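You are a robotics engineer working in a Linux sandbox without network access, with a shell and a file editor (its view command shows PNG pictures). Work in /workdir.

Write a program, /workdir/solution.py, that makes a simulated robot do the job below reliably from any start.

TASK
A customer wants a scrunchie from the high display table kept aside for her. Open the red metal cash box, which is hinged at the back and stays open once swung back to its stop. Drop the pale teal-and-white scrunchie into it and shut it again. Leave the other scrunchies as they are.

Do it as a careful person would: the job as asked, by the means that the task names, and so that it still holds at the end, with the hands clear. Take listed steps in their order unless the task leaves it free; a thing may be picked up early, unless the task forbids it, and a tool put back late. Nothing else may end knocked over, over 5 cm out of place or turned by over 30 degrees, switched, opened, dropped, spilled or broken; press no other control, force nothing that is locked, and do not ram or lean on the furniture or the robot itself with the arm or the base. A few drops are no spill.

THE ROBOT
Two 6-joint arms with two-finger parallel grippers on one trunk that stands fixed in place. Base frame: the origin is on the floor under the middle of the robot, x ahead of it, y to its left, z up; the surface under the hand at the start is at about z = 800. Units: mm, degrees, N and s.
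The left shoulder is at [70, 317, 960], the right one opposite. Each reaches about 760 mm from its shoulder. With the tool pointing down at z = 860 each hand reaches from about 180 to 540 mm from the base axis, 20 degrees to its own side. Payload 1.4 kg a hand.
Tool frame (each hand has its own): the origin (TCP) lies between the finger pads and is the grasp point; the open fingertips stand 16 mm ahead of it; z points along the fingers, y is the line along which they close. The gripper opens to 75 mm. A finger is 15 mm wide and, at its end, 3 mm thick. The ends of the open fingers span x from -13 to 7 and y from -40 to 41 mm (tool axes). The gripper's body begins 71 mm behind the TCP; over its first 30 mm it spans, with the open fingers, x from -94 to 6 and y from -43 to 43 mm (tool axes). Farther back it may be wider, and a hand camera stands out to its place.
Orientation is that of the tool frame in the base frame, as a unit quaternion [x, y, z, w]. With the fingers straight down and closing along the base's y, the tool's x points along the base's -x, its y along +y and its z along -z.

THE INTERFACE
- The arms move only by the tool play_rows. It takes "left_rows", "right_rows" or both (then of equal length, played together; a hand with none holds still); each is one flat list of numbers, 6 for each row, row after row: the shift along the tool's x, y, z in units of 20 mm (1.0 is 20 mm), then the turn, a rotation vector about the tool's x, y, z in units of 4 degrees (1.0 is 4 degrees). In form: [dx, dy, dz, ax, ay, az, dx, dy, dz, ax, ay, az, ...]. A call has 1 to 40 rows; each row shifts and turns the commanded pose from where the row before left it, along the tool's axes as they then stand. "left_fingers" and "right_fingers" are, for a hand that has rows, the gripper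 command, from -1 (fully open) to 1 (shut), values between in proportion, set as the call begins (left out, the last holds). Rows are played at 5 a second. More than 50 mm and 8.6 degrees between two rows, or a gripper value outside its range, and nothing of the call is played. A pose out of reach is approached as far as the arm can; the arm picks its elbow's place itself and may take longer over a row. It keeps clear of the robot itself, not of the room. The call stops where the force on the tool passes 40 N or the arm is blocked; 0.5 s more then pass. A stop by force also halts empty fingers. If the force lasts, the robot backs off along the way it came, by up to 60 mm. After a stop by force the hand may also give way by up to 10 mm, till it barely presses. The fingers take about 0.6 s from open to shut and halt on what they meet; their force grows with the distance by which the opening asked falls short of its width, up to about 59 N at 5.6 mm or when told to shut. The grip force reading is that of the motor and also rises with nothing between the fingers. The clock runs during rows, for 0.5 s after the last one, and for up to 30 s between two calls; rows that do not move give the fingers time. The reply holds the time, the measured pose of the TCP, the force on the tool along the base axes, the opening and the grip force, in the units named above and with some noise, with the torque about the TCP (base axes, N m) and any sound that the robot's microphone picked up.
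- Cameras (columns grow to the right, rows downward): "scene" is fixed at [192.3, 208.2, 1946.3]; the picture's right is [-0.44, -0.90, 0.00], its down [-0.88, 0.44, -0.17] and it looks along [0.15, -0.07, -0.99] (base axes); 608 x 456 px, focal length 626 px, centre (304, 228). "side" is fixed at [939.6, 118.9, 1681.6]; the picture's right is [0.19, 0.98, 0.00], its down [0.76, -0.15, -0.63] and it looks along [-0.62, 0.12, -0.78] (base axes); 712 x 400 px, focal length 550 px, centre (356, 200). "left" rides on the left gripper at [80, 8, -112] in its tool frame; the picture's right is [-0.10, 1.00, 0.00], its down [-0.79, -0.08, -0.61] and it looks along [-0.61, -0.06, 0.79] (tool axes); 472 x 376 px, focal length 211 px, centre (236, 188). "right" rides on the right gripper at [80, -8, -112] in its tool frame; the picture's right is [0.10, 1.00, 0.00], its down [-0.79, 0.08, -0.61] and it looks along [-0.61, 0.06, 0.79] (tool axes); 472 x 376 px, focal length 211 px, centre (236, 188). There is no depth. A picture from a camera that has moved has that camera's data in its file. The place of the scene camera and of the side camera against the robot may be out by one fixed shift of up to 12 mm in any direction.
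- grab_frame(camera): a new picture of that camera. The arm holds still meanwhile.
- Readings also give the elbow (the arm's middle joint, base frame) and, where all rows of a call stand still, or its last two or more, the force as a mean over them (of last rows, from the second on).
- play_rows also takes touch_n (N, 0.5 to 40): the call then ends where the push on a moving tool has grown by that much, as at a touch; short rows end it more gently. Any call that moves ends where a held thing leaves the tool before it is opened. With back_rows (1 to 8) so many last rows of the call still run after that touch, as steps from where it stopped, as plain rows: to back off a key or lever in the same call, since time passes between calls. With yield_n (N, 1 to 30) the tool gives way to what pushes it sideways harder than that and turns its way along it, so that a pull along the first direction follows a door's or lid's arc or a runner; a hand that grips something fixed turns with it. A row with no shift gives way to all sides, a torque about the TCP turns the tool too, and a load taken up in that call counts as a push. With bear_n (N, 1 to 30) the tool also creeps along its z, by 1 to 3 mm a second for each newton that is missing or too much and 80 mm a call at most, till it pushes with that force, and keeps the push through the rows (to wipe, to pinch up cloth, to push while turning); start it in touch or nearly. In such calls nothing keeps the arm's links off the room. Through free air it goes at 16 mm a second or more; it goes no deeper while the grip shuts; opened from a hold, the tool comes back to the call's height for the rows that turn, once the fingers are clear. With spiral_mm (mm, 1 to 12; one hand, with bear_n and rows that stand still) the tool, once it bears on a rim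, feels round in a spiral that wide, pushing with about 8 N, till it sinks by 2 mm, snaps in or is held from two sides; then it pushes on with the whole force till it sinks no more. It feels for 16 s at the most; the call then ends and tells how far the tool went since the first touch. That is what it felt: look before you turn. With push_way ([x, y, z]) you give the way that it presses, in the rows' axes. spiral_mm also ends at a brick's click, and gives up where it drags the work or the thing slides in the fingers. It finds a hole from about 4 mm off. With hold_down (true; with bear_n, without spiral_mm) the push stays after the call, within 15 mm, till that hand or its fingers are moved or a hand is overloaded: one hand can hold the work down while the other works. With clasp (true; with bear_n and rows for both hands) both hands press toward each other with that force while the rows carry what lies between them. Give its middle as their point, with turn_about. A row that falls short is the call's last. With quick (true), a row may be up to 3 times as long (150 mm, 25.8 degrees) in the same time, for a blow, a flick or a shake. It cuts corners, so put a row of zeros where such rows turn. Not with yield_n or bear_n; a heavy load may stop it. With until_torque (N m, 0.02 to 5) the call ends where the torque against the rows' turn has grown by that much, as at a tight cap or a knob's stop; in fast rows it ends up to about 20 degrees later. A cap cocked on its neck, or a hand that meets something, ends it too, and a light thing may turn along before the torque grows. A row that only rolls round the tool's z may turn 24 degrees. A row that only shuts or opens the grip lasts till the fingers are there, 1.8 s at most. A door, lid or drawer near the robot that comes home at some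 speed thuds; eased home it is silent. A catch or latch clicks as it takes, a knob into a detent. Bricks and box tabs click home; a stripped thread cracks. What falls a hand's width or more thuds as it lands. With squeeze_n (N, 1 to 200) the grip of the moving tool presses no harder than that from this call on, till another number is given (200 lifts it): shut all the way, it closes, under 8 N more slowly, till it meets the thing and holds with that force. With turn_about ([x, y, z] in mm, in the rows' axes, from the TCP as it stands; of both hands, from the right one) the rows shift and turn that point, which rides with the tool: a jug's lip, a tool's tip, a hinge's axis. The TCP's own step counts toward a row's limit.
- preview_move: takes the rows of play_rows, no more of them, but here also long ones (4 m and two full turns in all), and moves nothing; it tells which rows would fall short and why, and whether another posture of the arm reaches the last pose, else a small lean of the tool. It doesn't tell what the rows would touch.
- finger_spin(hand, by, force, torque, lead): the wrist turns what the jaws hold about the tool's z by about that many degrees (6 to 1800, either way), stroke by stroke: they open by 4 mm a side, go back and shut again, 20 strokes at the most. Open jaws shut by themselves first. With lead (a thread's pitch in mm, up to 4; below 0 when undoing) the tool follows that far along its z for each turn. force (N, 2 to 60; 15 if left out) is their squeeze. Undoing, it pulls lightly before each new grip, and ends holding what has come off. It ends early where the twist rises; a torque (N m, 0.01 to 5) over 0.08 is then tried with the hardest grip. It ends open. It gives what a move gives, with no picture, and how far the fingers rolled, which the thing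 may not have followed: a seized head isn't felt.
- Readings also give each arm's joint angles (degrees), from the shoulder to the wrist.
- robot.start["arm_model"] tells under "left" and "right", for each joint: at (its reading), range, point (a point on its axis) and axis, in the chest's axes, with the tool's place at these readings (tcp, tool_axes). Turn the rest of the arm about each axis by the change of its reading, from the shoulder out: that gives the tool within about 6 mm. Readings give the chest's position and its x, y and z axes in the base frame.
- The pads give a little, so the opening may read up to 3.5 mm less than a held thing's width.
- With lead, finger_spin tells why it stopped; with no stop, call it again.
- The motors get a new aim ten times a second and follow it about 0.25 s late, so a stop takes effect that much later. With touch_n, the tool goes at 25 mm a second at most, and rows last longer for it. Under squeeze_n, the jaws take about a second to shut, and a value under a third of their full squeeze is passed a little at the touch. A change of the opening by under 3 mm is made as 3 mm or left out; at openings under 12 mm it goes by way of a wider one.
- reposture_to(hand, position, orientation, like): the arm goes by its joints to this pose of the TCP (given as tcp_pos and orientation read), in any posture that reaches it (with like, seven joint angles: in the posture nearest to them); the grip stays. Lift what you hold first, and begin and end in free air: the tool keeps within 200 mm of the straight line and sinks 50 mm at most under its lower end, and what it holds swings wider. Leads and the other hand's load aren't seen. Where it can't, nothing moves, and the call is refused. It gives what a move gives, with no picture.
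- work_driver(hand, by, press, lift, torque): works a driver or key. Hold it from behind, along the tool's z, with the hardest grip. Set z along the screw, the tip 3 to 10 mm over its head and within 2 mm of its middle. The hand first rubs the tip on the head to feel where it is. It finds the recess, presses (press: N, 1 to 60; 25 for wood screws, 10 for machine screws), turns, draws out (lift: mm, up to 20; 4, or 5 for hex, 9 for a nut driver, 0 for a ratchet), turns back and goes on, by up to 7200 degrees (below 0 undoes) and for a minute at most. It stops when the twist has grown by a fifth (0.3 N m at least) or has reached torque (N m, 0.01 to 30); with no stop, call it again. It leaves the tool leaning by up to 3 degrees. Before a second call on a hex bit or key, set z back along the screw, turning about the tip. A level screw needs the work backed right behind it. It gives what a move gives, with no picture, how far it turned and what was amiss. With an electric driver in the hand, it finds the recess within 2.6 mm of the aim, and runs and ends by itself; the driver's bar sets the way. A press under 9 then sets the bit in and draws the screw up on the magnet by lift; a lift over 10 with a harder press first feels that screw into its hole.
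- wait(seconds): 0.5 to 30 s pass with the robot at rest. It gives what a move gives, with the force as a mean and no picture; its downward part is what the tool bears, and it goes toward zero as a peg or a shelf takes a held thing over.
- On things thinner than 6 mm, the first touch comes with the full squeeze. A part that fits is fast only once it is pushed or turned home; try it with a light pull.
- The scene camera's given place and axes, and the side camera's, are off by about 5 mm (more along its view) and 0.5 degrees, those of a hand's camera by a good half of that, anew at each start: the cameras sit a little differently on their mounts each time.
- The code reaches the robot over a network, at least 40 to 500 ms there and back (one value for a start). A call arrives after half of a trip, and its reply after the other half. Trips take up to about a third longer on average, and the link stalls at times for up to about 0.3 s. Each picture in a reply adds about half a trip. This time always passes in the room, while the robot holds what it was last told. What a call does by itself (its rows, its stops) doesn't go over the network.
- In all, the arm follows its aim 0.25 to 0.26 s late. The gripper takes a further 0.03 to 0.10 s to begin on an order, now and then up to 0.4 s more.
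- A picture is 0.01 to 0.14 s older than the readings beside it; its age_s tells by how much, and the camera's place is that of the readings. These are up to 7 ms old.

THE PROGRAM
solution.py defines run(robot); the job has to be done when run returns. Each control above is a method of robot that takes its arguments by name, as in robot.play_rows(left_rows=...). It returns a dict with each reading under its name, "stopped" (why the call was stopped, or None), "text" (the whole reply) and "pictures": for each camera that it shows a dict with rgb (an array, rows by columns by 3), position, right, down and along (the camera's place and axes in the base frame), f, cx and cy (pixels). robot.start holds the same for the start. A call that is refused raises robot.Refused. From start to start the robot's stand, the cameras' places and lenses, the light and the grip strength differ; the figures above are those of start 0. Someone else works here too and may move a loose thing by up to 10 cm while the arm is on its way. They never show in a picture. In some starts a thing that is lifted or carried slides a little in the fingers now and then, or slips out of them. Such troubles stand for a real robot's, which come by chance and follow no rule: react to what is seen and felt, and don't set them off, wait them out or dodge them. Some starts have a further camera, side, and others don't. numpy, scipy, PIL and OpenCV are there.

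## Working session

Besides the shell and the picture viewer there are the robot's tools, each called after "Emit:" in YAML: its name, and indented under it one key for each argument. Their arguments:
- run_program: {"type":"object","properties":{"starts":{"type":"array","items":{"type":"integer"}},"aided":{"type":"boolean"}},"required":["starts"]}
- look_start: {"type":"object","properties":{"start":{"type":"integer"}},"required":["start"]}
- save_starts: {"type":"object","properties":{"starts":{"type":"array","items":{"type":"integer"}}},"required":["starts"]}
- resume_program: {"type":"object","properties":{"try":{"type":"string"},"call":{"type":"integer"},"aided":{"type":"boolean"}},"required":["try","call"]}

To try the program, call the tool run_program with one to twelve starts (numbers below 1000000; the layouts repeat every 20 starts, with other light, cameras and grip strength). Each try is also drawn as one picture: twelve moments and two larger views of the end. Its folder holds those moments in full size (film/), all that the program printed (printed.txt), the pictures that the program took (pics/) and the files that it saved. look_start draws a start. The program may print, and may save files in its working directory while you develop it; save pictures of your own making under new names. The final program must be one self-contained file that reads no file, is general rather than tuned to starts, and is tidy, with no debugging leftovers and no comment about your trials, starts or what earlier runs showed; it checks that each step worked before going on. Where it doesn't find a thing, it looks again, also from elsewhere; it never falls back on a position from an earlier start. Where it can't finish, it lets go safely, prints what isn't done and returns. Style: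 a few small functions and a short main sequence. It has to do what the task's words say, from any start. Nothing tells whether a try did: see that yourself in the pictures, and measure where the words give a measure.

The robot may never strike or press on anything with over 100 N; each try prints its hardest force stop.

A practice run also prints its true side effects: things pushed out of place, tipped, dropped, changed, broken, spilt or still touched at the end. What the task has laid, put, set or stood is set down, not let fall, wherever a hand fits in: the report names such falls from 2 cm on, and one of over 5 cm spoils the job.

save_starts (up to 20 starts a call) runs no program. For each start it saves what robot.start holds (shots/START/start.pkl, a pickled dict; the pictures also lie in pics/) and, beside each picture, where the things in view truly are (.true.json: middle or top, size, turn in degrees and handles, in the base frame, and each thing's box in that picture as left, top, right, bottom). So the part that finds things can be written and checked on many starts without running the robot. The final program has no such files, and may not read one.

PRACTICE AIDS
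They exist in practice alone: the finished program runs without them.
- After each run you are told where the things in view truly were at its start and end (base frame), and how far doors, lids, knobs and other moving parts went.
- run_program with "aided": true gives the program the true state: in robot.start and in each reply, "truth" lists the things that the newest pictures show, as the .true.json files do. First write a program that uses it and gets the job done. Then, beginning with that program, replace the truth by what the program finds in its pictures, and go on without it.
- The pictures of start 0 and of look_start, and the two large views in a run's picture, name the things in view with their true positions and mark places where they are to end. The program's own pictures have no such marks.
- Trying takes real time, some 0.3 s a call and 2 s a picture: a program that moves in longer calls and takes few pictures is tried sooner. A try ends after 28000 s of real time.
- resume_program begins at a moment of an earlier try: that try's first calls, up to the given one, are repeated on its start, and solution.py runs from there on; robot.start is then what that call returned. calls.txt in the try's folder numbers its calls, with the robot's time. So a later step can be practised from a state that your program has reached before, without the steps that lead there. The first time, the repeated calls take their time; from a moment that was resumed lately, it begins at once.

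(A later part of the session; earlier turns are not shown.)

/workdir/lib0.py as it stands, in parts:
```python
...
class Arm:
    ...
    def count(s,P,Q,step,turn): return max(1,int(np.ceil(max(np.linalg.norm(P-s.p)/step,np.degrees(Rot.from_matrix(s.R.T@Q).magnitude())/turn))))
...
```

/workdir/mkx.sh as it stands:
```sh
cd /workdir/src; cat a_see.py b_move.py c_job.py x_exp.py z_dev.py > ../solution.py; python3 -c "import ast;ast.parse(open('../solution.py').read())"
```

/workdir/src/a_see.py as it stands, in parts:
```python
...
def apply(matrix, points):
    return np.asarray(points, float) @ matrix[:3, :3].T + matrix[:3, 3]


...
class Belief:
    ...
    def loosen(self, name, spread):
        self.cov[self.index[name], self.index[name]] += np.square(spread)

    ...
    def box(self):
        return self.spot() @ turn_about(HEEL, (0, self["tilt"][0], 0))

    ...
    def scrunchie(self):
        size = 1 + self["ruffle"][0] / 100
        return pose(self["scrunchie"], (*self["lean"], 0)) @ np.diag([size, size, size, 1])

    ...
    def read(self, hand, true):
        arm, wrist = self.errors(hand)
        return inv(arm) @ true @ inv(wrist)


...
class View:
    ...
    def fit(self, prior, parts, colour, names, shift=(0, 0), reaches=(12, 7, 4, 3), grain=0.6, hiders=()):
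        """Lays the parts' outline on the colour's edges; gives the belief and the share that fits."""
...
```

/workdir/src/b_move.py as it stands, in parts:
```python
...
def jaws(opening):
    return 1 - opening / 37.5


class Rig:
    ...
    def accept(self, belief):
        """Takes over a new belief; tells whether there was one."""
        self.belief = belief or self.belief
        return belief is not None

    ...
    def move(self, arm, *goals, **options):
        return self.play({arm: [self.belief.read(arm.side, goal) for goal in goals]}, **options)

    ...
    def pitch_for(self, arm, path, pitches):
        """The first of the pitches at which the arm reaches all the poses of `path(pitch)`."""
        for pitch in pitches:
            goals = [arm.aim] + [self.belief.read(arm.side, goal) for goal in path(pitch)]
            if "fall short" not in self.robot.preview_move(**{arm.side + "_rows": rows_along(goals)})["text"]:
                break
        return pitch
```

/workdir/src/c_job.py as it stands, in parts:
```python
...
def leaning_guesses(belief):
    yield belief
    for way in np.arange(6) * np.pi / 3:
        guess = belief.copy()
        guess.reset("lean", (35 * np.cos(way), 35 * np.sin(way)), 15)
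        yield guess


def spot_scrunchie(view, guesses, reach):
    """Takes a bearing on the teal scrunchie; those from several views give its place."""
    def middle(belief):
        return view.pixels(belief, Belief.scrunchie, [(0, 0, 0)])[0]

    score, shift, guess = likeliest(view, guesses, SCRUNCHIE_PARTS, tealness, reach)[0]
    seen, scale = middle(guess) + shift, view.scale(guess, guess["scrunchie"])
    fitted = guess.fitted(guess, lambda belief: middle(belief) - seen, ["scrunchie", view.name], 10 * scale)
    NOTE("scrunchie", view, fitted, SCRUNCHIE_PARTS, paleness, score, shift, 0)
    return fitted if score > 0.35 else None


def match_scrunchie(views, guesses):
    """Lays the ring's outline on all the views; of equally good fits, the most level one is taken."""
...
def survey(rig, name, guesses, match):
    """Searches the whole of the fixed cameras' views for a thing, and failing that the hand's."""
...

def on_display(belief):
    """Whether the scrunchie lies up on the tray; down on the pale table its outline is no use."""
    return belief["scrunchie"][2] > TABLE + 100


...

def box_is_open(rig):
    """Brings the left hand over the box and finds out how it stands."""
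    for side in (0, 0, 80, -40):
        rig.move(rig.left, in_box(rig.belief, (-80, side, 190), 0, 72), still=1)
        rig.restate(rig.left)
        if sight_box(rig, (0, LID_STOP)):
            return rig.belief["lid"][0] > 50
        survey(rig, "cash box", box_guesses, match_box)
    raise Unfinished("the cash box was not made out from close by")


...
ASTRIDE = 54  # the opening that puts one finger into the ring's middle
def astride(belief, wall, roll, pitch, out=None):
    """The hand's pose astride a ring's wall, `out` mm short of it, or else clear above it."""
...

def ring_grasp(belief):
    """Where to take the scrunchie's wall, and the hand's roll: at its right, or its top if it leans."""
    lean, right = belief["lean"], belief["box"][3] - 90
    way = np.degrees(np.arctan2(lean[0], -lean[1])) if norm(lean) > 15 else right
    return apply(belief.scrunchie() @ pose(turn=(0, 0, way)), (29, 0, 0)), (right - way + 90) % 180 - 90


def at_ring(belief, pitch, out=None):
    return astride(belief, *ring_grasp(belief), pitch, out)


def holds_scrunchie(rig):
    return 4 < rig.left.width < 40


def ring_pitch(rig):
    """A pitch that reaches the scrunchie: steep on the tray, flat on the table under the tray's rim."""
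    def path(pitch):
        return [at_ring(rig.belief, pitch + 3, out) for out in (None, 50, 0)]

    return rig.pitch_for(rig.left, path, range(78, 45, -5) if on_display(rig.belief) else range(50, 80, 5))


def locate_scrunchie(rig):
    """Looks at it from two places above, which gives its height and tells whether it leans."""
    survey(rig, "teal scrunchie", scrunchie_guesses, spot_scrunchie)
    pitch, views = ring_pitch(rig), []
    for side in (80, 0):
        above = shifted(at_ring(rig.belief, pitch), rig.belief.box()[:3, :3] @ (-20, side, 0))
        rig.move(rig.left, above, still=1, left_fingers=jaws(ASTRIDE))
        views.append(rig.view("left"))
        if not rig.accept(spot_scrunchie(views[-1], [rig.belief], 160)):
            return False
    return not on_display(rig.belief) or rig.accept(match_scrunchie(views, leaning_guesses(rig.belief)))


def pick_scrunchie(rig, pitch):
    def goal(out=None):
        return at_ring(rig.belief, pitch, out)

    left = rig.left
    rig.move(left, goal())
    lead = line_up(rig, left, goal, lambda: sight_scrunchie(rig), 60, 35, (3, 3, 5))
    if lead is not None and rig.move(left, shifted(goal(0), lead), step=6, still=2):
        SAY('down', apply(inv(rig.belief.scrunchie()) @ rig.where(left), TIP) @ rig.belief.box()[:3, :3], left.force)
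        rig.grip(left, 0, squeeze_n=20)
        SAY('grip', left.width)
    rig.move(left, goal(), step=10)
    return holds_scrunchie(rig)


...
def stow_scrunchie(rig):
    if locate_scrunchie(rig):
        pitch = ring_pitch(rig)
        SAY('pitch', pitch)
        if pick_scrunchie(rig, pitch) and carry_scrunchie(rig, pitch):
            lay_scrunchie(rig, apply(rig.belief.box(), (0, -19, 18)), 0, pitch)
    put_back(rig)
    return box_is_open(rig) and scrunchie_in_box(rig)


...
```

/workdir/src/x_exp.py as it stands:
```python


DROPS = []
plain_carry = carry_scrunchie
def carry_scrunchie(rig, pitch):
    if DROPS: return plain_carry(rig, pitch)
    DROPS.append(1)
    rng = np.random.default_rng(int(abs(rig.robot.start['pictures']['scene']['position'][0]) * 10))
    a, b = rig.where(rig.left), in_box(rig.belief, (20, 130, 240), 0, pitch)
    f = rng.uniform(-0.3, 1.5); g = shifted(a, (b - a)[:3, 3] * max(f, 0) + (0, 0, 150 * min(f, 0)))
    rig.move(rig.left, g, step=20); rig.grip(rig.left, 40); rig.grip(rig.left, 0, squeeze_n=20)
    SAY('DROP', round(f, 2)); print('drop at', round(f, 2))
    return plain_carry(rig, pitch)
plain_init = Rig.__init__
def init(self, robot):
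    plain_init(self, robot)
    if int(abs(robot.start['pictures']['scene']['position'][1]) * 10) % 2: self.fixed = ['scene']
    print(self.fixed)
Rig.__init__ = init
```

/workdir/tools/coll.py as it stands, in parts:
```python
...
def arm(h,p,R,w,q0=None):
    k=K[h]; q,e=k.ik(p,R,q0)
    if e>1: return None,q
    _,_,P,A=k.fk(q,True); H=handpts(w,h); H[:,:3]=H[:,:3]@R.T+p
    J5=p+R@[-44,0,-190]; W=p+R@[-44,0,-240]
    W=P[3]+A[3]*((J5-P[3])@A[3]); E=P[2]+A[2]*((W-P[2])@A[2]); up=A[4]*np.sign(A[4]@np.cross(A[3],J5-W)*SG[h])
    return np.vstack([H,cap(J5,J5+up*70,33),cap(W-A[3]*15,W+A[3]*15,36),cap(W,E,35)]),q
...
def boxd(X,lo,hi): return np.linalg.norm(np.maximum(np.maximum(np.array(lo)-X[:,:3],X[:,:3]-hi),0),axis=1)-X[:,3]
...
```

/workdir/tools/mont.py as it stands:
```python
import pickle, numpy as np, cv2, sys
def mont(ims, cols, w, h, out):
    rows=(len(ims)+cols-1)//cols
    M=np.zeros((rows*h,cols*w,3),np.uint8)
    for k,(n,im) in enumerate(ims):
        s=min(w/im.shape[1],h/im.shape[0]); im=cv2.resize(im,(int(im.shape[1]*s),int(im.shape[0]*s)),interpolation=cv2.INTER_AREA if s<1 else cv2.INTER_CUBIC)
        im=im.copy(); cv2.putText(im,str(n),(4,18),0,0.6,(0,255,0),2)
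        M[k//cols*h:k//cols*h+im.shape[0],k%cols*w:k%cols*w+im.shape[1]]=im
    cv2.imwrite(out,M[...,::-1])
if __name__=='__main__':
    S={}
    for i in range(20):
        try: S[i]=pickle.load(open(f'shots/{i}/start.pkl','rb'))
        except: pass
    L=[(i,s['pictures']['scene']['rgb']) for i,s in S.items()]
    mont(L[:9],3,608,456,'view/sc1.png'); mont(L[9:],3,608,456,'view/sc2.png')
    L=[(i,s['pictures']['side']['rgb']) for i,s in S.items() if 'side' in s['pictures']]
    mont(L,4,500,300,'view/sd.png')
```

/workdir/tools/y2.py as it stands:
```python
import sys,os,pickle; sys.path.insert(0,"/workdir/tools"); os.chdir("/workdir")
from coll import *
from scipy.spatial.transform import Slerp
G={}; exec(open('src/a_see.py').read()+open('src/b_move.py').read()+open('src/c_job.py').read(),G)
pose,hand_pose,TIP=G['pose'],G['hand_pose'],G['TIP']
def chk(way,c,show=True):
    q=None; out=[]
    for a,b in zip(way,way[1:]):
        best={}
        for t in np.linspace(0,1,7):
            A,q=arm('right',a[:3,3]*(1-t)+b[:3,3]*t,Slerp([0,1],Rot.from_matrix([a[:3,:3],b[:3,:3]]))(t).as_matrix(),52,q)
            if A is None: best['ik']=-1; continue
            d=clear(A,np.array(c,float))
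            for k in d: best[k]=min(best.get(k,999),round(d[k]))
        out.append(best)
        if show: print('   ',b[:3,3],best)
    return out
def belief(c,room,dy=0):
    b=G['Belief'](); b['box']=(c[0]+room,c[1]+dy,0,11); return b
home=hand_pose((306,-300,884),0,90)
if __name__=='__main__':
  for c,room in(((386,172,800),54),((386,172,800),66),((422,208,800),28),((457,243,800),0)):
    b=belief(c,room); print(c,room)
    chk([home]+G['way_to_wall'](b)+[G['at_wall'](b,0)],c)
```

```bash
cd /workdir && for s in 0 8 14; do echo "== $s"; sed -n '/DROP/,$p' runs/060_start$s/out.txt | grep -v "fall short\| box \|^servo" | head -24 | sed -E 's/ +/ /g; s/lean \[0. 0.\]//; s/sh 0.00 \[1.\]//' | cut -c1-120; done
```

```text
== 0
DROP 1.1
TRY put the teal scrunchie into it
 fit21 scr scene 0.81 [-64 88]  /0 err [ 4.7 -3.7 3.8]
 fit22 scr side 0.41 [0 0]  /0 err [ 4.7 -3.7 3.8]
 fit23 scr left 0.54 [4 8]  /0 err [ 9.2 -1.6 11.5]
 fit24 scr left 0.59 [0 0]  /0 err [ 9.2 -1.6 11.5]
pitch 65
 fit25 scr left 0.59 [ 4 -12]  /0 err [ 8. -0.4 9. ]
down [ 37.6 -22.3 14. ] [-5.9 -3.3 13.4]
 ! 132 stopped in row 6 (left hand): the held thing left the tool; the commanded pose is now the measured o
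grip 0.2
restate left [1.9 0.7 0.6] [-0.3 -0.7 -0.2]
TRY put the teal scrunchie into it
 fit27 scr scene 0.82 [-68 88]  /0 err [-246.1 -134.2 -126. ]
 fit28 scr side 0.68 [0 0]  /0 err [-246.1 -134.2 -126. ]
 fit29 scr left 0.57 [-4 8]  /0 err [-241.8 -138. -115.9]
 fit30 scr left 0.58 [0 0]  /0 err [-241.8 -137.9 -115.9]
pitch 60
 ! 154 left hand OOR: row 19 (row 19: the arm would meet the robot's body; short by 4.0 mm and 0.0 degrees)
restate left [ 2.5 -1.4 3.1] [ 0.4 -0.4 -0.1]
TRY put the teal scrunchie into it
 fit32 scr scene 0.81 [-68 88]  /0 err [-246. -134.2 -126. ]
 fit33 scr side 0.69 [0 0]  /0 err [-246. -134.2 -126. ]
 fit34 scr left 0.57 [0 8]  /0 err [-241.7 -135. -117.2]
== 8
DROP 0.8
TRY put the teal scrunchie into it
 fit15 scr scene 0.70 [-112 4]  /0 err [-2.5 -6.1 7.3]
 fit16 scr left 0.50 [8 4]  /0 err [-2.3 2.4 13.2]
 fit17 scr left 0.69 [0 0]  /0 err [-2.3 2.4 13.3]
pitch 50
 ! 99 left hand OOR: row 16 (row 16: the arm would meet the robot's body; short by 7.0 mm and 0.0 degrees)
restate left [-0.6 -0.3 2.8] [-0.1 0.1 0. ]
TRY put the teal scrunchie into it
 fit19 scr scene 0.65 [-112 4]  /0 err [-2.4 -6. 7.3]
 fit20 scr left 0.51 [8 4]  /0 err [-2.2 2.4 13.2]
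 fit21 scr left 0.64 [0 0]  /0 err [-2.2 2.4 13.2]
pitch 50
 ! 115 left hand OOR: row 15 (row 15: the arm would meet the robot's body; short by 4.0 mm and 0.0 degrees)
restate left [-2.3 0.2 0.7] [0.2 0.7 0.3]
TRY put the teal scrunchie into it
 fit23 scr scene 0.66 [-112 4]  /0 err [-2.4 -6. 7.3]
 fit24 scr left 0.52 [8 4]  /0 err [-2.2 2.4 13.2]
 fit25 scr left 0.66 [0 0]  /0 err [-2.2 2.4 13.2]
pitch 50
 ! 131 left hand OOR: row 15 (row 15: the arm would meet the robot's body; short by 4.0 mm and 0.0 degrees)
restate left [-0.7 -1.4 5.7] [0.6 0.2 0.1]
TRY put the teal scrunchie into it
 fit27 scr scene 0.67 [-112 4]  /0 err [-2.3 -5.9 7.3]
== 14
DROP 1.3
TRY put the teal scrunchie into it
 fit14 scr scene 0.38 [-84 -96]  /180 err [ -3.6 -10.2 5.9]
 fit15 scr left 0.60 [0 0]  /180 err [ -3.6 -10.2 5.9]
 fit16 scr left 0.80 [0 0]  /180 err [ -3.6 -10.2 5.9]
pitch 50
 fit17 scr left 0.95 [ -4 -12]  /0 err [-136.4 -41.5 -127.8]
 fit18 scr left 0.92 [ 0 -8]  /0 err [-165.1 -143. -130.7]
 fit19 scr left 0.96 [ 0 -4]  /0 err [-164.8 -142.8 -132. ]
 fit20 scr left 0.92 [0 0]  /0 err [-164.8 -143.8 -132. ]
 fit21 scr left 0.94 [0 0]  /0 err [-164.8 -143.8 -132. ]
down [ 10.7 -27.4 -1.7] [-0.6 -0.1 1.5]
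grip 17.2
TRY shut the cash box
 ! 115 heard: click
```

View /workdir/runs/060_start0/film.png

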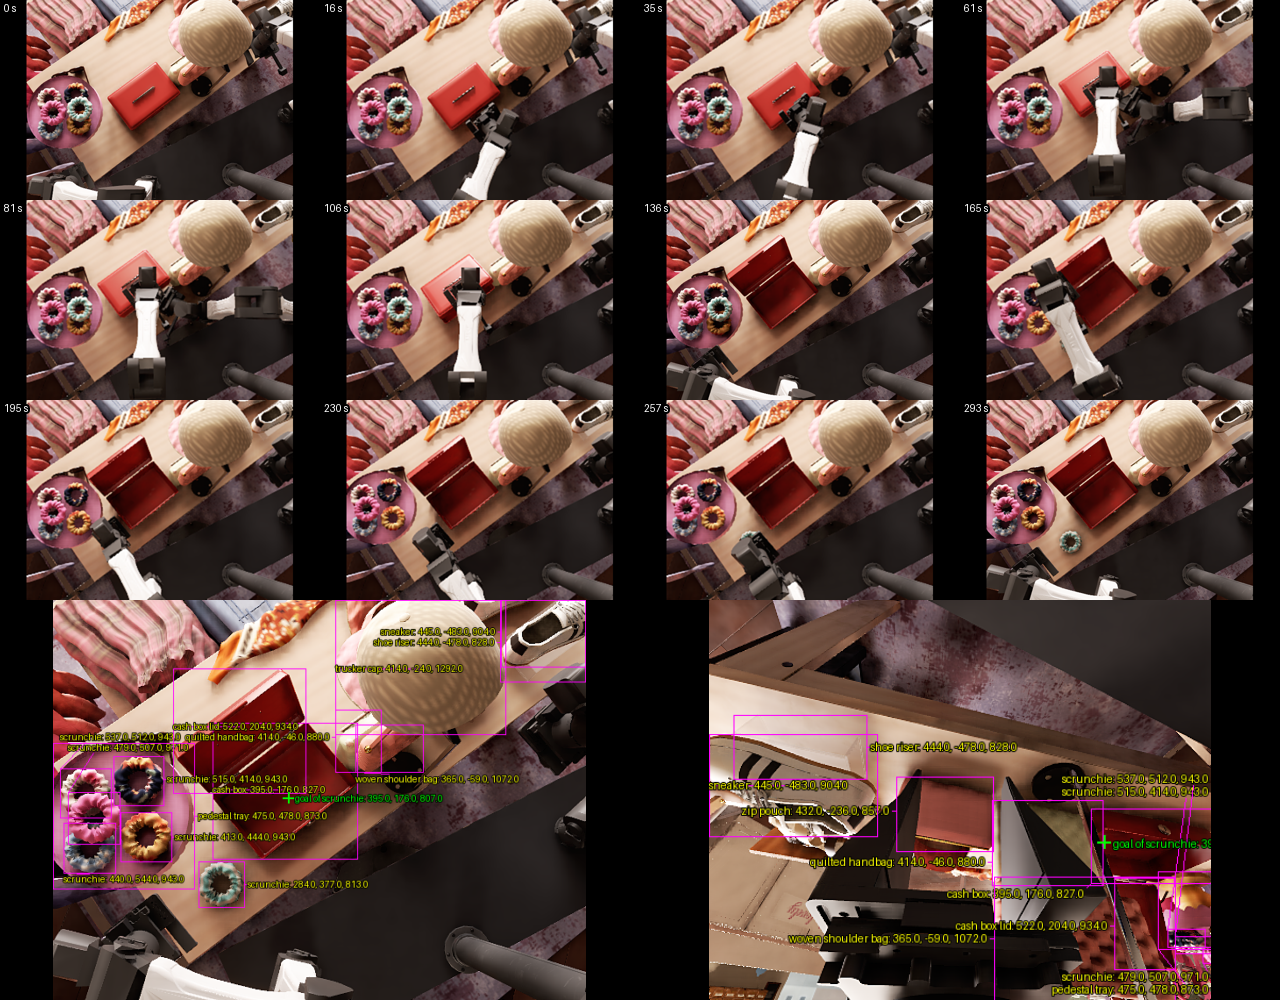

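```bash
cd /workdir && python3 - <<'E'
import glob,re,collections,os
T=collections.defaultdict(list)
for d in sorted(glob.glob('runs/0[56]*_*')):
    if not os.path.exists(d+'/out.txt'): continue
    t=open(d+'/out.txt').read(); n=len(re.findall(r'^pinch',t,re.M))
    if not n: continue
    g=re.findall(r'^grip ([\d.]+)',t,re.M); l=re.findall(r'^laid.* w([\d.]+)',t,re.M)
    T[int(d.split('start')[1])].append(f"{d[6:8]}:p{n}{'F' if 'stem' in t else 's'} g{g[0] if g else ''}/{l[0] if l and 'DROP' not in t else ''}")
for s in sorted(T): print(s,*T[s],sep=' | ')
E
```

```text
0 | 56:p1F g21.6/ | 58:p1F g18.5/14.4 | 60:p1F g19.2/
1 | 56:p2F g22.0/
2 | 56:p1F g18.6/ | 59:p1F g21.3/14.6
3 | 56:p5F g22.6/ | 58:p1F g23.3/14.6 | 59:p1F g19.9/13.8
4 | 56:p2F g18.2/
5 | 56:p1F g22.0/
7 | 60:p1F g21.8/
8 | 50:p1F g23.4/15.2 | 60:p1F g21.8/
9 | 50:p1F g20.7/14.4 | 60:p2F g20.1/
10 | 50:p1F g20.3/14.4 | 58:p1s g18.3/13.3 | 59:p1s g/
11 | 50:p1F g18.7/14.4
13 | 50:p1F g21.7/15.2 | 60:p1F g24.7/
14 | 50:p1F g22.1/15.6 | 60:p1s g21.6/
16 | 51:p3F g/ | 52:p1F g16.8/12.7 | 53:p2F g18.1/13.9 | 58:p1F g19.6/14.1
17 | 51:p1F g23.0/14.5
18 | 51:p1F g23.6/15.1
19 | 51:p1F g22.1/14.4
20 | 51:p2F g21.4/14.4 | 52:p1F g21.6/14.4
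21 | 51:p1F g18.5/15.9
22 | 51:p1F g24.9/15.4
24 | 51:p1F g21.6/13.6
25 | 52:p1F g23.1/14.5
26 | 52:p1F g19.7/16.2
27 | 52:p1F g18.5/11.9
30 | 52:p1s g20.3/13.6 | 53:p1s g22.4/15.4
31 | 52:p1F g22.4/15.4 | 53:p1F g22.4/13.9
32 | 52:p1F g22.0/14.2
33 | 53:p1F g21.4/14.8
34 | 53:p1F g19.7/14.4
36 | 53:p1F g19.9/13.7 | 58:p1F g19.7/13.9
41 | 55:p1s g18.2/15.6
42 | 55:p1F g20.0/14.0 | 56:p2F g21.0/
44 | 55:p1F g22.0/15.8
45 | 55:p1F g21.6/13.8
46 | 55:p1F g21.7/13.6 | 58:p1F g22.0/13.9
47 | 55:p1F g21.1/14.2 | 56:p1F g21.4/
48 | 55:p1F g22.1/14.4
```

```bash
cd /workdir && for s in 7 13; do echo "== $s"; sed -n '/DROP/,$p' runs/060_start$s/out.txt | grep -v "fall short\|fit.* box \|^servo" | head -16 | sed -E 's/ +/ /g; s/lean \[0. 0.\]//; s/sh 0.00 \[1.\]//' | cut -c1-130; done; python3 - <<'E'
import sys,glob,cv2,re; sys.path.insert(0,'tools')
from mont import mont
f=[]
for s in (7,13):
    t=open(f'runs/060_start{s}/out.txt').read().split('DROP')[1]
    f+=[f'runs/060_start{s}/fit{int(k):03d}.jpg' for k in re.findall(r'fit(\d+) scr',t)[:3]]
mont([(x[13:],cv2.imread(x)[...,::-1]) for x in f],3,560,440,'view/a.png')
E
```

```text
== 7
DROP 0.6
in box 0.000 0.001
TRY put the teal scrunchie into it
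 fit17 scr scene 0.88 [132 52]  /24 err [ -50. 29.7 -138.3]
 fit18 scr left 0.34 [-12 108]  /24 err [-19. 6. -38.1]
in box 0.000 0.001
TRY put the teal scrunchie into it
 fit20 scr scene 0.88 [132 52]  /24 err [ -50. 29.7 -138.3]
 fit21 scr left 0.34 [-12 108]  /24 err [-19.3 6.6 -38.7]
in box 0.000 0.001
TRY put the teal scrunchie into it
 fit23 scr scene 0.88 [132 52]  /24 err [ -50. 29.7 -138.3]
 fit24 scr left 0.33 [-12 104]  /24 err [-18.5 6.4 -35.7]
in box 0.000 0.001
TRY put the teal scrunchie into it
 fit26 scr scene 0.89 [132 52]  /24 err [ -50. 29.7 -138.3]
== 13
DROP 1.4
in box 0.064 0.219
TRY put the teal scrunchie into it
 fit16 scr scene 0.33 [-60 -12]  /57 err [ 19.3 -4.9 -24.8]
 fit17 scr left 0.37 [64 24]  /57 err [ 31.8 9.7 -18.7]
 fit18 scr left 0.27 [-4 8]  /57 err [-5.4 2.8 25.7]
in box 0.065 0.223
TRY put the teal scrunchie into it
 fit20 scr scene 0.33 [-64 -8]  /57 err [ 13.4 4. -25. ]
 fit21 scr left 0.36 [64 24]  /57 err [ 32.3 8.7 -19. ]
 fit22 scr left 0.32 [0 8]  /57 err [11.9 7. 9.4]
in box 0.070 0.218
TRY put the teal scrunchie into it
 fit24 scr scene 0.33 [-60 -12]  /57 err [ 19.3 -4.9 -24.8]
 fit25 scr left 0.36 [64 32]  /57 err [ 51.3 9.5 -16.2]
 fit26 scr left 0.38 [-4 -4]  /57 err [31.1 4.5 -2.6]
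```

View /workdir/view/a.png

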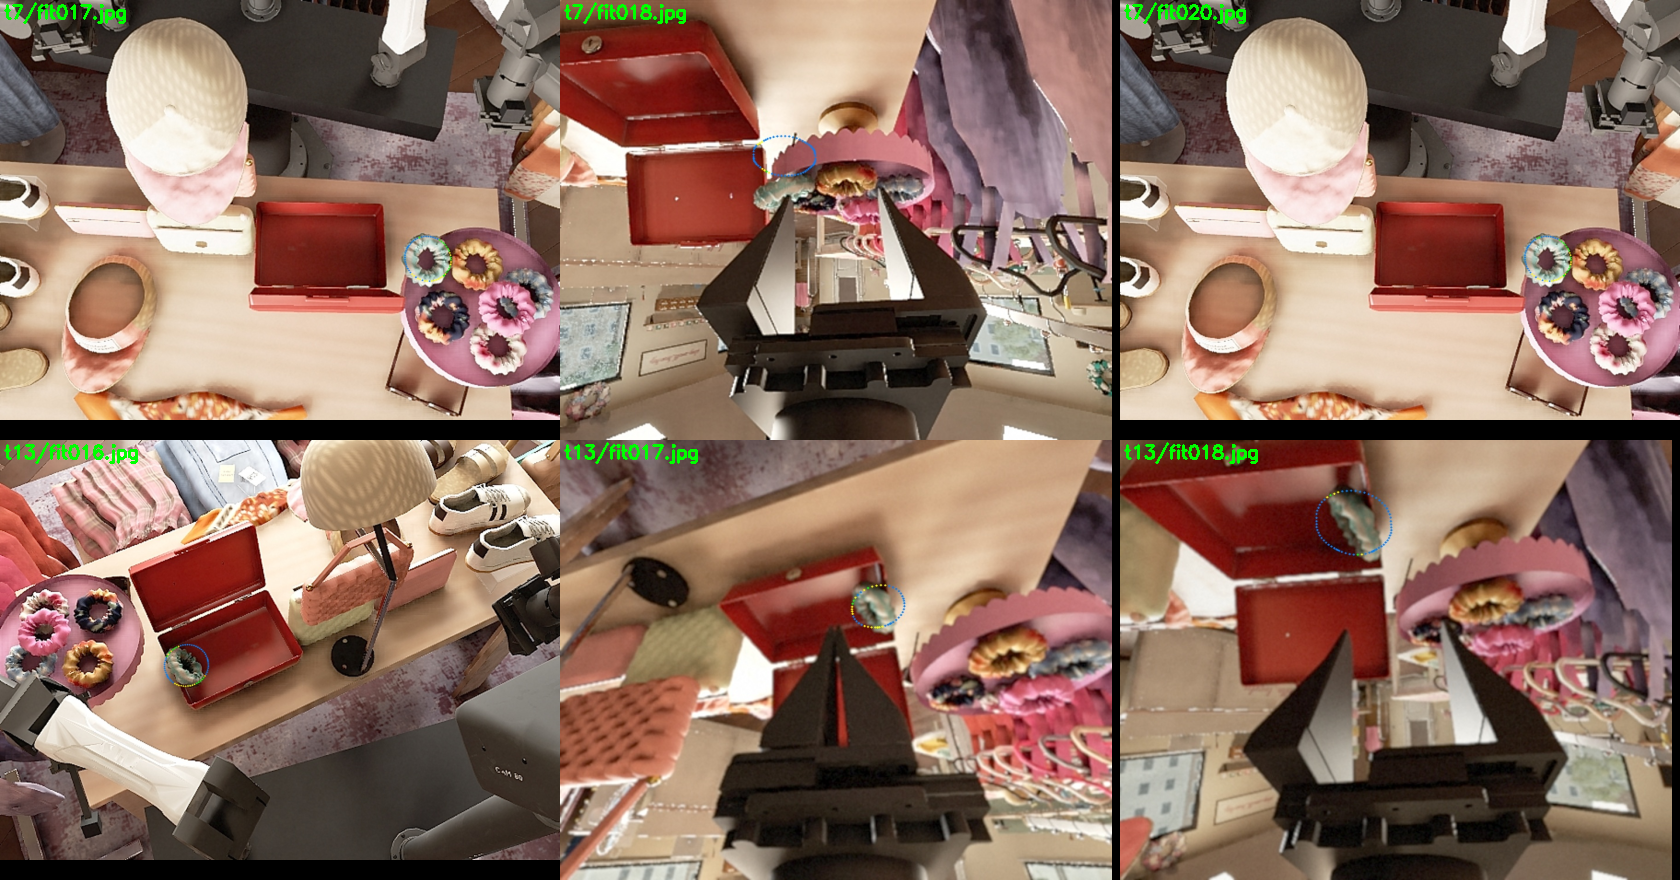

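```bash
cd /workdir && python3 - <<'E'
def sub(f,a,b,n=1):
    s=open(f).read(); assert s.count(a)==n,(f,a,s.count(a)); open(f,'w').write(s.replace(a,b))
C='src/c_job.py'
s=open(C).read()
i=s.index('def on_display'); j=s.index('def box_is_open')
s=s[:i]+'''def on_table(belief):
    """Whether the scrunchie has fallen onto the pale table, against which its outline is no use."""
    x, y, z = apply(inv(belief.box()), belief["scrunchie"])
    return z < 80 and (abs(x) > 90 or abs(y) > 130)


def sight_scrunchie(rig):
    view, belief = rig.view("left"), rig.belief
    belief.loosen("scrunchie", (5, 5, 0) if on_table(belief) else (1, 1, 0))
    return rig.accept(spot_scrunchie(view, [belief], 48) if on_table(belief)
                      else match_scrunchie([view], [belief]))


'''+s[j:]
i=s.index('def ring_grasp'); j=s.index('def at_ring')
s=s[:i]+'''def ring_grasp(belief):
    """Where to take the scrunchie's wall, and the hand's roll for it.

    That is at its right; at its top if it leans; at its front if it lies down beside the tray.
    """
    lean, right = belief["lean"], belief["box"][3] - 90
    way = right - 80 if on_table(belief) else right
    if norm(lean) > 15:
        way = np.degrees(np.arctan2(lean[0], -lean[1]))
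    return apply(belief.scrunchie() @ pose(turn=(0, 0, way)), (29, 0, 0)), (right - way + 90) % 180 - 90


'''+s[j:]
i=s.index('def ring_pitch'); j=s.index('def locate_scrunchie')
s=s[:i]+'''def ring_pitch(rig):
    """The steepest pitch at which the scrunchie is within reach, with some to spare."""
    def path(pitch):
        return [at_ring(rig.belief, pitch + 3, out) for out in (None, 50)]

    return rig.pitch_for(rig.left, path, range(78, 45, -5))


'''+s[j:]
s=s.replace("return not on_display(rig.belief) or rig","return on_table(rig.belief) or rig")
s=s.replace("return fitted if score > 0.35 else None","return fitted if score > 0.3 else None")
open(C,'w').write(s)
E
cd tools; python3 - <<'E'
from y2 import *
# clearance of the hand to the tray and the box for rings on the table
c=np.array((386,172,800.)); b=belief(c,0)
for xy in [(-61,221),(-42,210),(-117,221),(-20,175),(0,172),(-130,100)]:
  o=[]
  for d in(0,-80,-100):
    for pitch in(68,78):
      way=11-90+d; wall=G['apply'](b.box(),(*xy,14))+29*np.array([np.cos(np.radians(way)),np.sin(np.radians(way)),0]); roll=(11-90-way+90)%180-90; m=[999,999]; q=None
      for out in(200,150,100,60,30,0):
        g=G['astride'](b,wall,roll,pitch,out); A,q=arm('left',g[:3,3],g[:3,:3],54,q)
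        if A is None: m=[-99,-99]; break
        Y=G['apply'](np.linalg.inv(b.box()),A[:,:3]); r=np.maximum(np.linalg.norm(Y[:,:2]-(119,273),axis=1)-140,0); h=np.maximum(np.maximum(120-Y[:,2],Y[:,2]-150),0)
        m[0]=min(m[0],(np.hypot(r,h)-A[:,3]).min()); m[1]=min(m[1],boxd(np.c_[Y,A[:,3]],(-83,-125,0),(83,125,53)).min())
      o.append(f'{d}/{pitch}:{m[0]:.0f},{m[1]:.0f}')
  print(xy,*o)
E
```

```text
(-61, 221) 0/68:-7,24 0/78:-8,25 -80/68:55,38 -80/78:38,35 -100/68:37,91 -100/78:20,85
(-42, 210) 0/68:-8,14 0/78:-8,14 -80/68:41,28 -80/78:23,22 -100/68:18,77 -100/78:-1,74
(-117, 221) 0/68:43,32 0/78:25,28 -80/68:109,56 -80/78:93,44 -100/68:92,98 -100/78:75,96
(-20, 175) 0/68:-8,-2 0/78:-8,-2 -80/68:36,0 -80/78:19,-2 -100/68:-1,45 -100/78:-8,45
(0, 172) 0/68:-8,-2 0/78:-8,-2 -80/68:22,-2 -80/78:5,-2 -100/68:-4,42 -100/78:-8,42
(-130, 100) 0/68:103,24 0/78:89,14 -80/68:166,46 -80/78:152,39 -100/68:-99,-99 -100/78:102,42
```

```bash
cd /workdir && sh mkx.sh
```

```text
(no output)
```

Emit:
run_program:
  starts: [0,7,8,13,14]
  aided: true

```text
start 0: the program ran to its end; ended at 260 s after 157 calls; force stops 0; side effects: none; picture: runs/061_start0/film.png
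truly, at the start (base frame, mm): scrunchie middle [426.0, 403.0, 971.0], turned -10.0 degrees; cash box middle [386.0, 172.0, 826.0], turned -79.0 degrees; zip pouch middle [432.0, -236.0, 857.0], turned 100.0 degrees; shoe riser middle [444.0, -478.0, 828.0], turned 100.0 degrees; sneaker middle [445.0, -483.0, 904.0], turned 94.0 degrees; scrunchie middle [387.0, 432.0, 943.0], turned -110.0 degrees; scrunchie middle [418.0, 531.0, 943.0], turned -160.0 degrees; quilted handbag middle [414.0, -46.0, 880.0], turned 100.0 degrees; woven shoulder bag middle [365.0, -59.0, 1072.0], turned 100.0 degrees; pedestal tray middle [451.0, 463.0, 873.0], turned 100.0 degrees; scrunchie middle [456.0, 492.0, 971.0], turned -60.0 degrees; visor middle [618.0, -192.0, 836.0], turned 96.0 degrees; sneaker middle [585.0, -471.0, 848.0], turned 92.0 degrees; sweater on a hanger middle [85.0, 871.0, 941.0], turned 86.0 degrees; sweater on a hanger middle [40.0, 875.0, 941.0], turned 86.0 degrees; scrunchie middle [488.0, 398.0, 943.0], turned 100.0 degrees
truly, at the end (base frame, mm): scrunchie middle [399.0, 167.0, 817.0], turned -91.0 degrees; cash box middle [384.0, 174.0, 826.0], turned -76.0 degrees; scrunchie middle [387.0, 432.0, 943.0], turned -110.0 degrees; scrunchie middle [418.0, 531.0, 943.0], turned -160.0 degrees; scrunchie middle [456.0, 492.0, 971.0], turned -60.0 degrees; woven shoulder bag middle [365.0, -59.0, 1072.0], turned 100.0 degrees; zip pouch middle [432.0, -236.0, 857.0], turned 100.0 degrees; pedestal tray middle [451.0, 463.0, 873.0], turned 100.0 degrees; scrunchie middle [488.0, 399.0, 943.0], turned 100.0 degrees; scrunchie middle [514.0, 495.0, 943.0], turned 150.0 degrees; quilted handbag middle [414.0, -47.0, 880.0], turned 100.0 degrees;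 sneaker middle [445.0, -483.0, 904.0], turned 94.0 degrees; shoe riser middle [444.0, -478.0, 828.0], turned 100.0 degrees; cash box lid middle [382.0, 174.0, 876.0], turned to -0.0 degrees (shut 0.0, open 105.0); trucker cap middle [414.0, -24.0, 1292.0], turned 110.0 degrees; sweater on a hanger middle [85.0, 871.0, 941.0], turned 86.0 degrees
truly, parts that move: cash box lid turns from 0 (shut) to 105 (open) degrees: -0 at the start, -0 to 105 on the way, -0 at the end
['scene', 'side']
drop at 1.14
Done.

start 7: the program ran to its end; ended at 229 s after 139 calls; force stops 0; side effects: none; picture: runs/061_start7/film.png
truly, at the start (base frame, mm): scrunchie middle [497.0, 473.0, 971.0], turned -10.0 degrees; cash box middle [457.0, 243.0, 826.0], turned -79.0 degrees; shoe riser middle [515.0, -407.0, 828.0], turned 100.0 degrees; sneaker middle [516.0, -412.0, 904.0], turned 94.0 degrees; zip pouch middle [503.0, -165.0, 857.0], turned 100.0 degrees; sneaker middle [656.0, -400.0, 848.0], turned 92.0 degrees; scrunchie middle [458.0, 502.0, 943.0], turned -110.0 degrees; scrunchie middle [489.0, 601.0, 943.0], turned -160.0 degrees; sweater on a hanger middle [156.0, 942.0, 941.0], turned 86.0 degrees; sweater on a hanger middle [111.0, 945.0, 941.0], turned 86.0 degrees; quilted handbag middle [484.0, 25.0, 880.0], turned 100.0 degrees; visor middle [689.0, -121.0, 836.0], turned 96.0 degrees; pedestal tray middle [521.0, 534.0, 873.0], turned 100.0 degrees; woven shoulder bag middle [436.0, 11.0, 1072.0], turned 100.0 degrees; scrunchie middle [526.0, 563.0, 971.0], turned -60.0 degrees; sweater on a hanger middle [65.0, 949.0, 941.0], turned 86.0 degrees
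truly, at the end (base frame, mm): scrunchie middle [459.0, 229.0, 817.0], turned 16.0 degrees; cash box middle [456.0, 243.0, 827.0], turned -77.0 degrees; scrunchie middle [458.0, 515.0, 943.0], turned -105.0 degrees; scrunchie middle [489.0, 601.0, 943.0], turned -160.0 degrees; scrunchie middle [526.0, 563.0, 971.0], turned -60.0 degrees; zip pouch middle [503.0, -165.0, 857.0], turned 100.0 degrees; pedestal tray middle [521.0, 534.0, 873.0], turned 100.0 degrees; sneaker middle [516.0, -412.0, 904.0], turned 94.0 degrees; scrunchie middle [559.0, 469.0, 943.0], turned 100.0 degrees; shoe riser middle [515.0, -407.0, 828.0], turned 100.0 degrees; cash box lid middle [454.0, 243.0, 876.0], turned to -0.0 degrees (shut 0.0, open 105.0); woven shoulder bag middle [436.0, 11.0, 1072.0], turned 100.0 degrees; scrunchie middle [585.0, 565.0, 943.0], turned 150.0 degrees; quilted handbag middle [484.0, 24.0, 880.0], turned 100.0 degrees
truly, parts that move: cash box lid turns from 0 (shut) to 105 (open) degrees: -0 at the start, -0 to 105 on the way, -0 at the end
['scene']
drop at 0.59
Done.

start 8: the program ran to its end; ended at 264 s after 152 calls; force stops 0; side effects: none; picture: runs/061_start8/film.png
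truly, at the start (base frame, mm): scrunchie middle [461.0, 438.0, 971.0], turned -10.0 degrees; cash box middle [422.0, 208.0, 826.0], turned -79.0 degrees; zip pouch middle [467.0, -201.0, 857.0], turned 100.0 degrees; shoe riser middle [479.0, -443.0, 828.0], turned 100.0 degrees; sneaker middle [480.0, -448.0, 904.0], turned 94.0 degrees; scrunchie middle [423.0, 467.0, 943.0], turned -110.0 degrees; scrunchie middle [454.0, 566.0, 943.0], turned -160.0 degrees; quilted handbag middle [449.0, -10.0, 880.0], turned 100.0 degrees; woven shoulder bag middle [401.0, -24.0, 1072.0], turned 100.0 degrees; pedestal tray middle [486.0, 498.0, 873.0], turned 100.0 degrees; scrunchie middle [491.0, 528.0, 971.0], turned -60.0 degrees; sneaker middle [620.0, -436.0, 848.0], turned 92.0 degrees; visor middle [654.0, -157.0, 836.0], turned 96.0 degrees; sweater on a hanger middle [121.0, 907.0, 941.0], turned 86.0 degrees; scrunchie middle [523.0, 434.0, 943.0], turned 100.0 degrees; scrunchie middle [550.0, 530.0, 943.0], turned 150.0 degrees
truly, at the end (base frame, mm): scrunchie middle [431.0, 209.0, 817.0], turned -96.0 degrees; cash box middle [431.0, 210.0, 827.0], turned -78.0 degrees; scrunchie middle [422.0, 467.0, 943.0], turned -110.0 degrees; scrunchie middle [454.0, 566.0, 943.0], turned -160.0 degrees; scrunchie middle [491.0, 528.0, 971.0], turned -60.0 degrees; zip pouch middle [467.0, -201.0, 857.0], turned 100.0 degrees; woven shoulder bag middle [401.0, -24.0, 1072.0], turned 100.0 degrees; pedestal tray middle [486.0, 498.0, 873.0], turned 100.0 degrees; scrunchie middle [523.0, 434.0, 943.0], turned 100.0 degrees; sneaker middle [480.0, -448.0, 904.0], turned 94.0 degrees; shoe riser middle [479.0, -443.0, 828.0], turned 100.0 degrees; scrunchie middle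 [550.0, 530.0, 943.0], turned 150.0 degrees; quilted handbag middle [449.0, -10.0, 880.0], turned 100.0 degrees; cash box lid middle [429.0, 209.0, 876.0], turned to -0.0 degrees (shut 0.0, open 105.0)
truly, parts that move: cash box lid turns from 0 (shut) to 105 (open) degrees: -0 at the start, -0 to 105 on the way, -0 at the end
['scene']
drop at 0.84
Done.

start 13: the program ran to its end; ended at 225 s after 112 calls; force stops 0; side effects: none; picture: runs/061_start13/film.png
truly, at the start (base frame, mm): scrunchie middle [461.0, 438.0, 971.0], turned -10.0 degrees; cash box middle [422.0, 208.0, 826.0], turned -79.0 degrees; zip pouch middle [467.0, -201.0, 857.0], turned 100.0 degrees; shoe riser middle [479.0, -443.0, 828.0], turned 100.0 degrees; sneaker middle [480.0, -448.0, 904.0], turned 94.0 degrees; scrunchie middle [423.0, 467.0, 943.0], turned -110.0 degrees; scrunchie middle [454.0, 566.0, 943.0], turned -160.0 degrees; pedestal tray middle [486.0, 498.0, 873.0], turned 100.0 degrees; quilted handbag middle [449.0, -10.0, 880.0], turned 100.0 degrees; woven shoulder bag middle [401.0, -24.0, 1072.0], turned 100.0 degrees; scrunchie middle [491.0, 528.0, 971.0], turned -60.0 degrees; sneaker middle [620.0, -436.0, 848.0], turned 92.0 degrees; visor middle [654.0, -157.0, 836.0], turned 96.0 degrees; scrunchie middle [523.0, 434.0, 943.0], turned 100.0 degrees; sweater on a hanger middle [121.0, 907.0, 941.0], turned 86.0 degrees; scrunchie middle [550.0, 530.0, 943.0], turned 150.0 degrees
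truly, at the end (base frame, mm): scrunchie middle [444.0, 242.0, 819.0], turned 34.0 degrees; cash box middle [431.0, 209.0, 826.0], turned -78.0 degrees; scrunchie middle [422.0, 467.0, 943.0], turned -110.0 degrees; scrunchie middle [454.0, 566.0, 943.0], turned -160.0 degrees; zip pouch middle [467.0, -201.0, 857.0], turned 100.0 degrees; scrunchie middle [491.0, 528.0, 971.0], turned -60.0 degrees; woven shoulder bag middle [401.0, -24.0, 1072.0], turned 100.0 degrees; pedestal tray middle [486.0, 498.0, 873.0], turned 100.0 degrees; scrunchie middle [524.0, 433.0, 943.0], turned 100.0 degrees; sneaker middle [480.0, -448.0, 904.0], turned 94.0 degrees; shoe riser middle [479.0, -443.0, 828.0], turned 100.0 degrees; scrunchie middle [550.0, 530.0, 943.0], turned 150.0 degrees; cash box lid middle [428.0, 208.0, 876.0], turned to -0.0 degrees (shut 0.0, open 105.0); quilted handbag middle [449.0, -11.0, 880.0], turned 100.0 degrees
truly, parts that move: cash box lid turns from 0 (shut) to 105 (open) degrees: -0 at the start, -0 to 105 on the way, -0 at the end
['scene']
drop at 1.45
Done.

start 14: the program ran to its end; ended at 257 s after 149 calls; force stops 0; side effects: cake stand was pushed out of place; picture: runs/061_start14/film.png
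truly, at the start (base frame, mm): scrunchie middle [497.0, 473.0, 971.0], turned -10.0 degrees; cash box middle [457.0, 243.0, 826.0], turned -79.0 degrees; shoe riser middle [515.0, -407.0, 828.0], turned 100.0 degrees; sneaker middle [516.0, -412.0, 904.0], turned 94.0 degrees; zip pouch middle [503.0, -165.0, 857.0], turned 100.0 degrees; sneaker middle [656.0, -400.0, 848.0], turned 92.0 degrees; scrunchie middle [458.0, 502.0, 943.0], turned -110.0 degrees; scrunchie middle [489.0, 601.0, 943.0], turned -160.0 degrees; sweater on a hanger middle [156.0, 942.0, 941.0], turned 86.0 degrees; sweater on a hanger middle [111.0, 945.0, 941.0], turned 86.0 degrees; quilted handbag middle [484.0, 25.0, 880.0], turned 100.0 degrees; visor middle [689.0, -121.0, 836.0], turned 96.0 degrees; sweater on a hanger middle [65.0, 949.0, 941.0], turned 86.0 degrees; woven shoulder bag middle [436.0, 11.0, 1072.0], turned 100.0 degrees; pedestal tray middle [521.0, 534.0, 873.0], turned 100.0 degrees; scrunchie middle [526.0, 563.0, 971.0], turned -60.0 degrees
truly, at the end (base frame, mm): scrunchie middle [451.0, 274.0, 819.0], turned 73.0 degrees; cash box middle [455.0, 243.0, 827.0], turned -79.0 degrees; shoe riser middle [515.0, -407.0, 828.0], turned 100.0 degrees; sneaker middle [516.0, -412.0, 904.0], turned 94.0 degrees; zip pouch middle [503.0, -165.0, 857.0], turned 100.0 degrees; sneaker middle [656.0, -400.0, 848.0], turned 92.0 degrees; scrunchie middle [506.0, 534.0, 943.0], turned -99.0 degrees; quilted handbag middle [484.0, 25.0, 880.0], turned 100.0 degrees; visor middle [689.0, -121.0, 836.0], turned 96.0 degrees; woven shoulder bag middle [436.0, 11.0, 1072.0], turned 100.0 degrees; scrunchie middle [517.0, 637.0, 943.0], turned -148.0 degrees; cash box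 lid middle [453.0, 243.0, 876.0], turned to -0.0 degrees (shut 0.0, open 105.0); scrunchie middle [561.0, 607.0, 971.0], turned -48.0 degrees; buckle sandal middle [766.0, -423.0, 834.0], turned 112.0 degrees; pedestal tray middle [562.0, 577.0, 873.0], turned 112.0 degrees; scrunchie middle [611.0, 522.0, 943.0], turned 111.0 degrees
truly, parts that move: cash box lid turns from 0 (shut) to 105 (open) degrees: -0 at the start, -0 to 105 on the way, -0 at the end
['scene']
drop at 1.34
Done.
```

```bash
cd /workdir; cp src/c_job.py src/c_job_v15.py; sed -n '/DROP/,$p' runs/061_start14/out.txt | grep -v "fall short\|fit.* box \|^servo" | head -24 | sed -E 's/ +/ /g; s/lean \[0. 0.\]//; s/sh 0.00 \[1.\]//' | cut -c1-130; python3 - <<'E'
import sys,glob,cv2,re; sys.path.insert(0,'tools')
from mont import mont
t=open(f'runs/061_start14/out.txt').read().split('DROP')[1]
f=[f'runs/061_start14/fit{int(k):03d}.jpg' for k in re.findall(r'fit(\d+) scr',t)[:4]]
mont([(x[13:],cv2.imread(x)[...,::-1]) for x in f],2,560,440,'view/a.png')
E
```

```text
DROP 1.3
restate left [-2.2 0.1 2.8] [-0.1 0.1 0. ]
in box 0.000 0.001
TRY put the teal scrunchie into it
 fit16 scr scene 0.30 [ -88 -104]  /180 err [ -2.9 -10.8 6.8]
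 fit17 scr left 0.19 [-60 72]  /180 err [-14. -26.8 72.6]
in box 0.000 0.001
TRY put the teal scrunchie into it
 fit19 scr scene 0.28 [ -88 -104]  /180 err [ -2.9 -10.8 6.8]
 fit20 scr left 0.58 [140 20]  /180 err [-4.2 -6.5 20.6]
 fit21 scr left 0.19 [-60 68]  /180 err [-96.9 -77.4 113.7]
in box 0.000 0.001
TRY put the teal scrunchie into it
 fit23 scr scene 0.27 [ -88 -104]  /180 err [ -2.9 -10.8 6.8]
 fit24 scr left 0.60 [140 -12]  /180 err [-74.8 -50. 87.3]
 fit25 scr left 0.31 [24 8]  /180 err [-31.7 -22. 41.4]
 fit26 scr left 0.38 [ 4 -8]  /180 err [-23.4 -16.1 30.7]
pitch 78
 fit27 scr left 0.58 [ 8 -16]  /0 err [-172.8 -127.3 -105.9]
 fit28 scr left 0.75 [ 12 -20]  /0 err [-185.3 -165.2 -111.2]
 fit29 scr left 0.81 [ 8 -12]  /0 err [-182.3 -162.1 -114.5]
 fit30 scr left 0.82 [ 4 -8]  /0 err [-181. -159.8 -116.1]
down [-27.6 -3.9 -12.6] [ 0.4 -0.3 2.1]
grip 19.3
```

View /workdir/view/a.png

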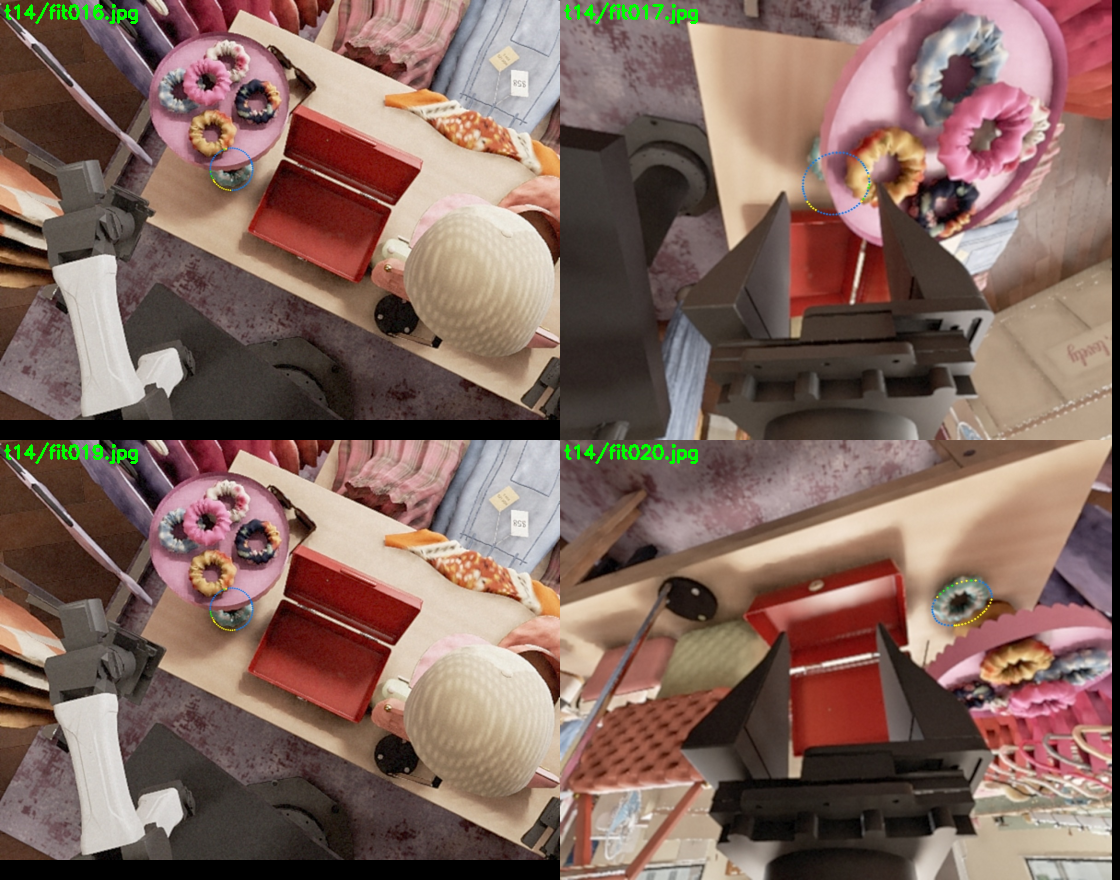

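```bash
cd /workdir && python3 - <<'E'
C='src/c_job.py'
s=open(C).read()
i=s.index('def ring_pitch'); j=s.index('def pick_scrunchie')
s=s[:i]+'''def ring_pitch(rig, flat=False):
    """The steepest pitch that reaches the scrunchie with some to spare, or else the flattest."""
    def path(pitch):
        return [at_ring(rig.belief, pitch + (-6 if flat else 3), out) for out in (None, 50, 0)]

    return rig.pitch_for(rig.left, path, range(50, 80, 5) if flat else range(78, 45, -5))


def locate_scrunchie(rig):
    """Looks at it from two places above, which gives its height and tells whether it leans."""
    survey(rig, "teal scrunchie", scrunchie_guesses, spot_scrunchie)
    pitch, views = ring_pitch(rig), []
    for side in (50, -30):
        above = rig.belief["scrunchie"] + rig.belief.box()[:3, :3] @ (-20, side, 0)
        rig.move(rig.left, astride(rig.belief, above, 0, pitch), still=1, left_fingers=jaws(ASTRIDE))
        views.append(rig.view("left"))
        if not rig.accept(spot_scrunchie(views[-1], [rig.belief], 160)):
            return False
    return on_table(rig.belief) or rig.accept(match_scrunchie(views, leaning_guesses(rig.belief)))


'''+s[j:]
assert s.count("        pitch = ring_pitch(rig)\n")==1
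s=s.replace("        pitch = ring_pitch(rig)\n","        pitch = ring_pitch(rig, flat=on_table(rig.belief))\n")
open(C,'w').write(s)
E
sh mkx.sh; sed -n '/^def stow_scrunchie/,/^# ---/p' src/c_job.py
```

```text
def stow_scrunchie(rig):
    if locate_scrunchie(rig):
        pitch = ring_pitch(rig, flat=on_table(rig.belief))
        SAY('pitch', pitch)
        if pick_scrunchie(rig, pitch) and carry_scrunchie(rig, pitch):
            lay_scrunchie(rig, apply(rig.belief.box(), (0, -19, 18)), 0, pitch)
    put_back(rig)
    return box_is_open(rig) and scrunchie_in_box(rig)


# ---------------------------------------------------------------- shutting
```

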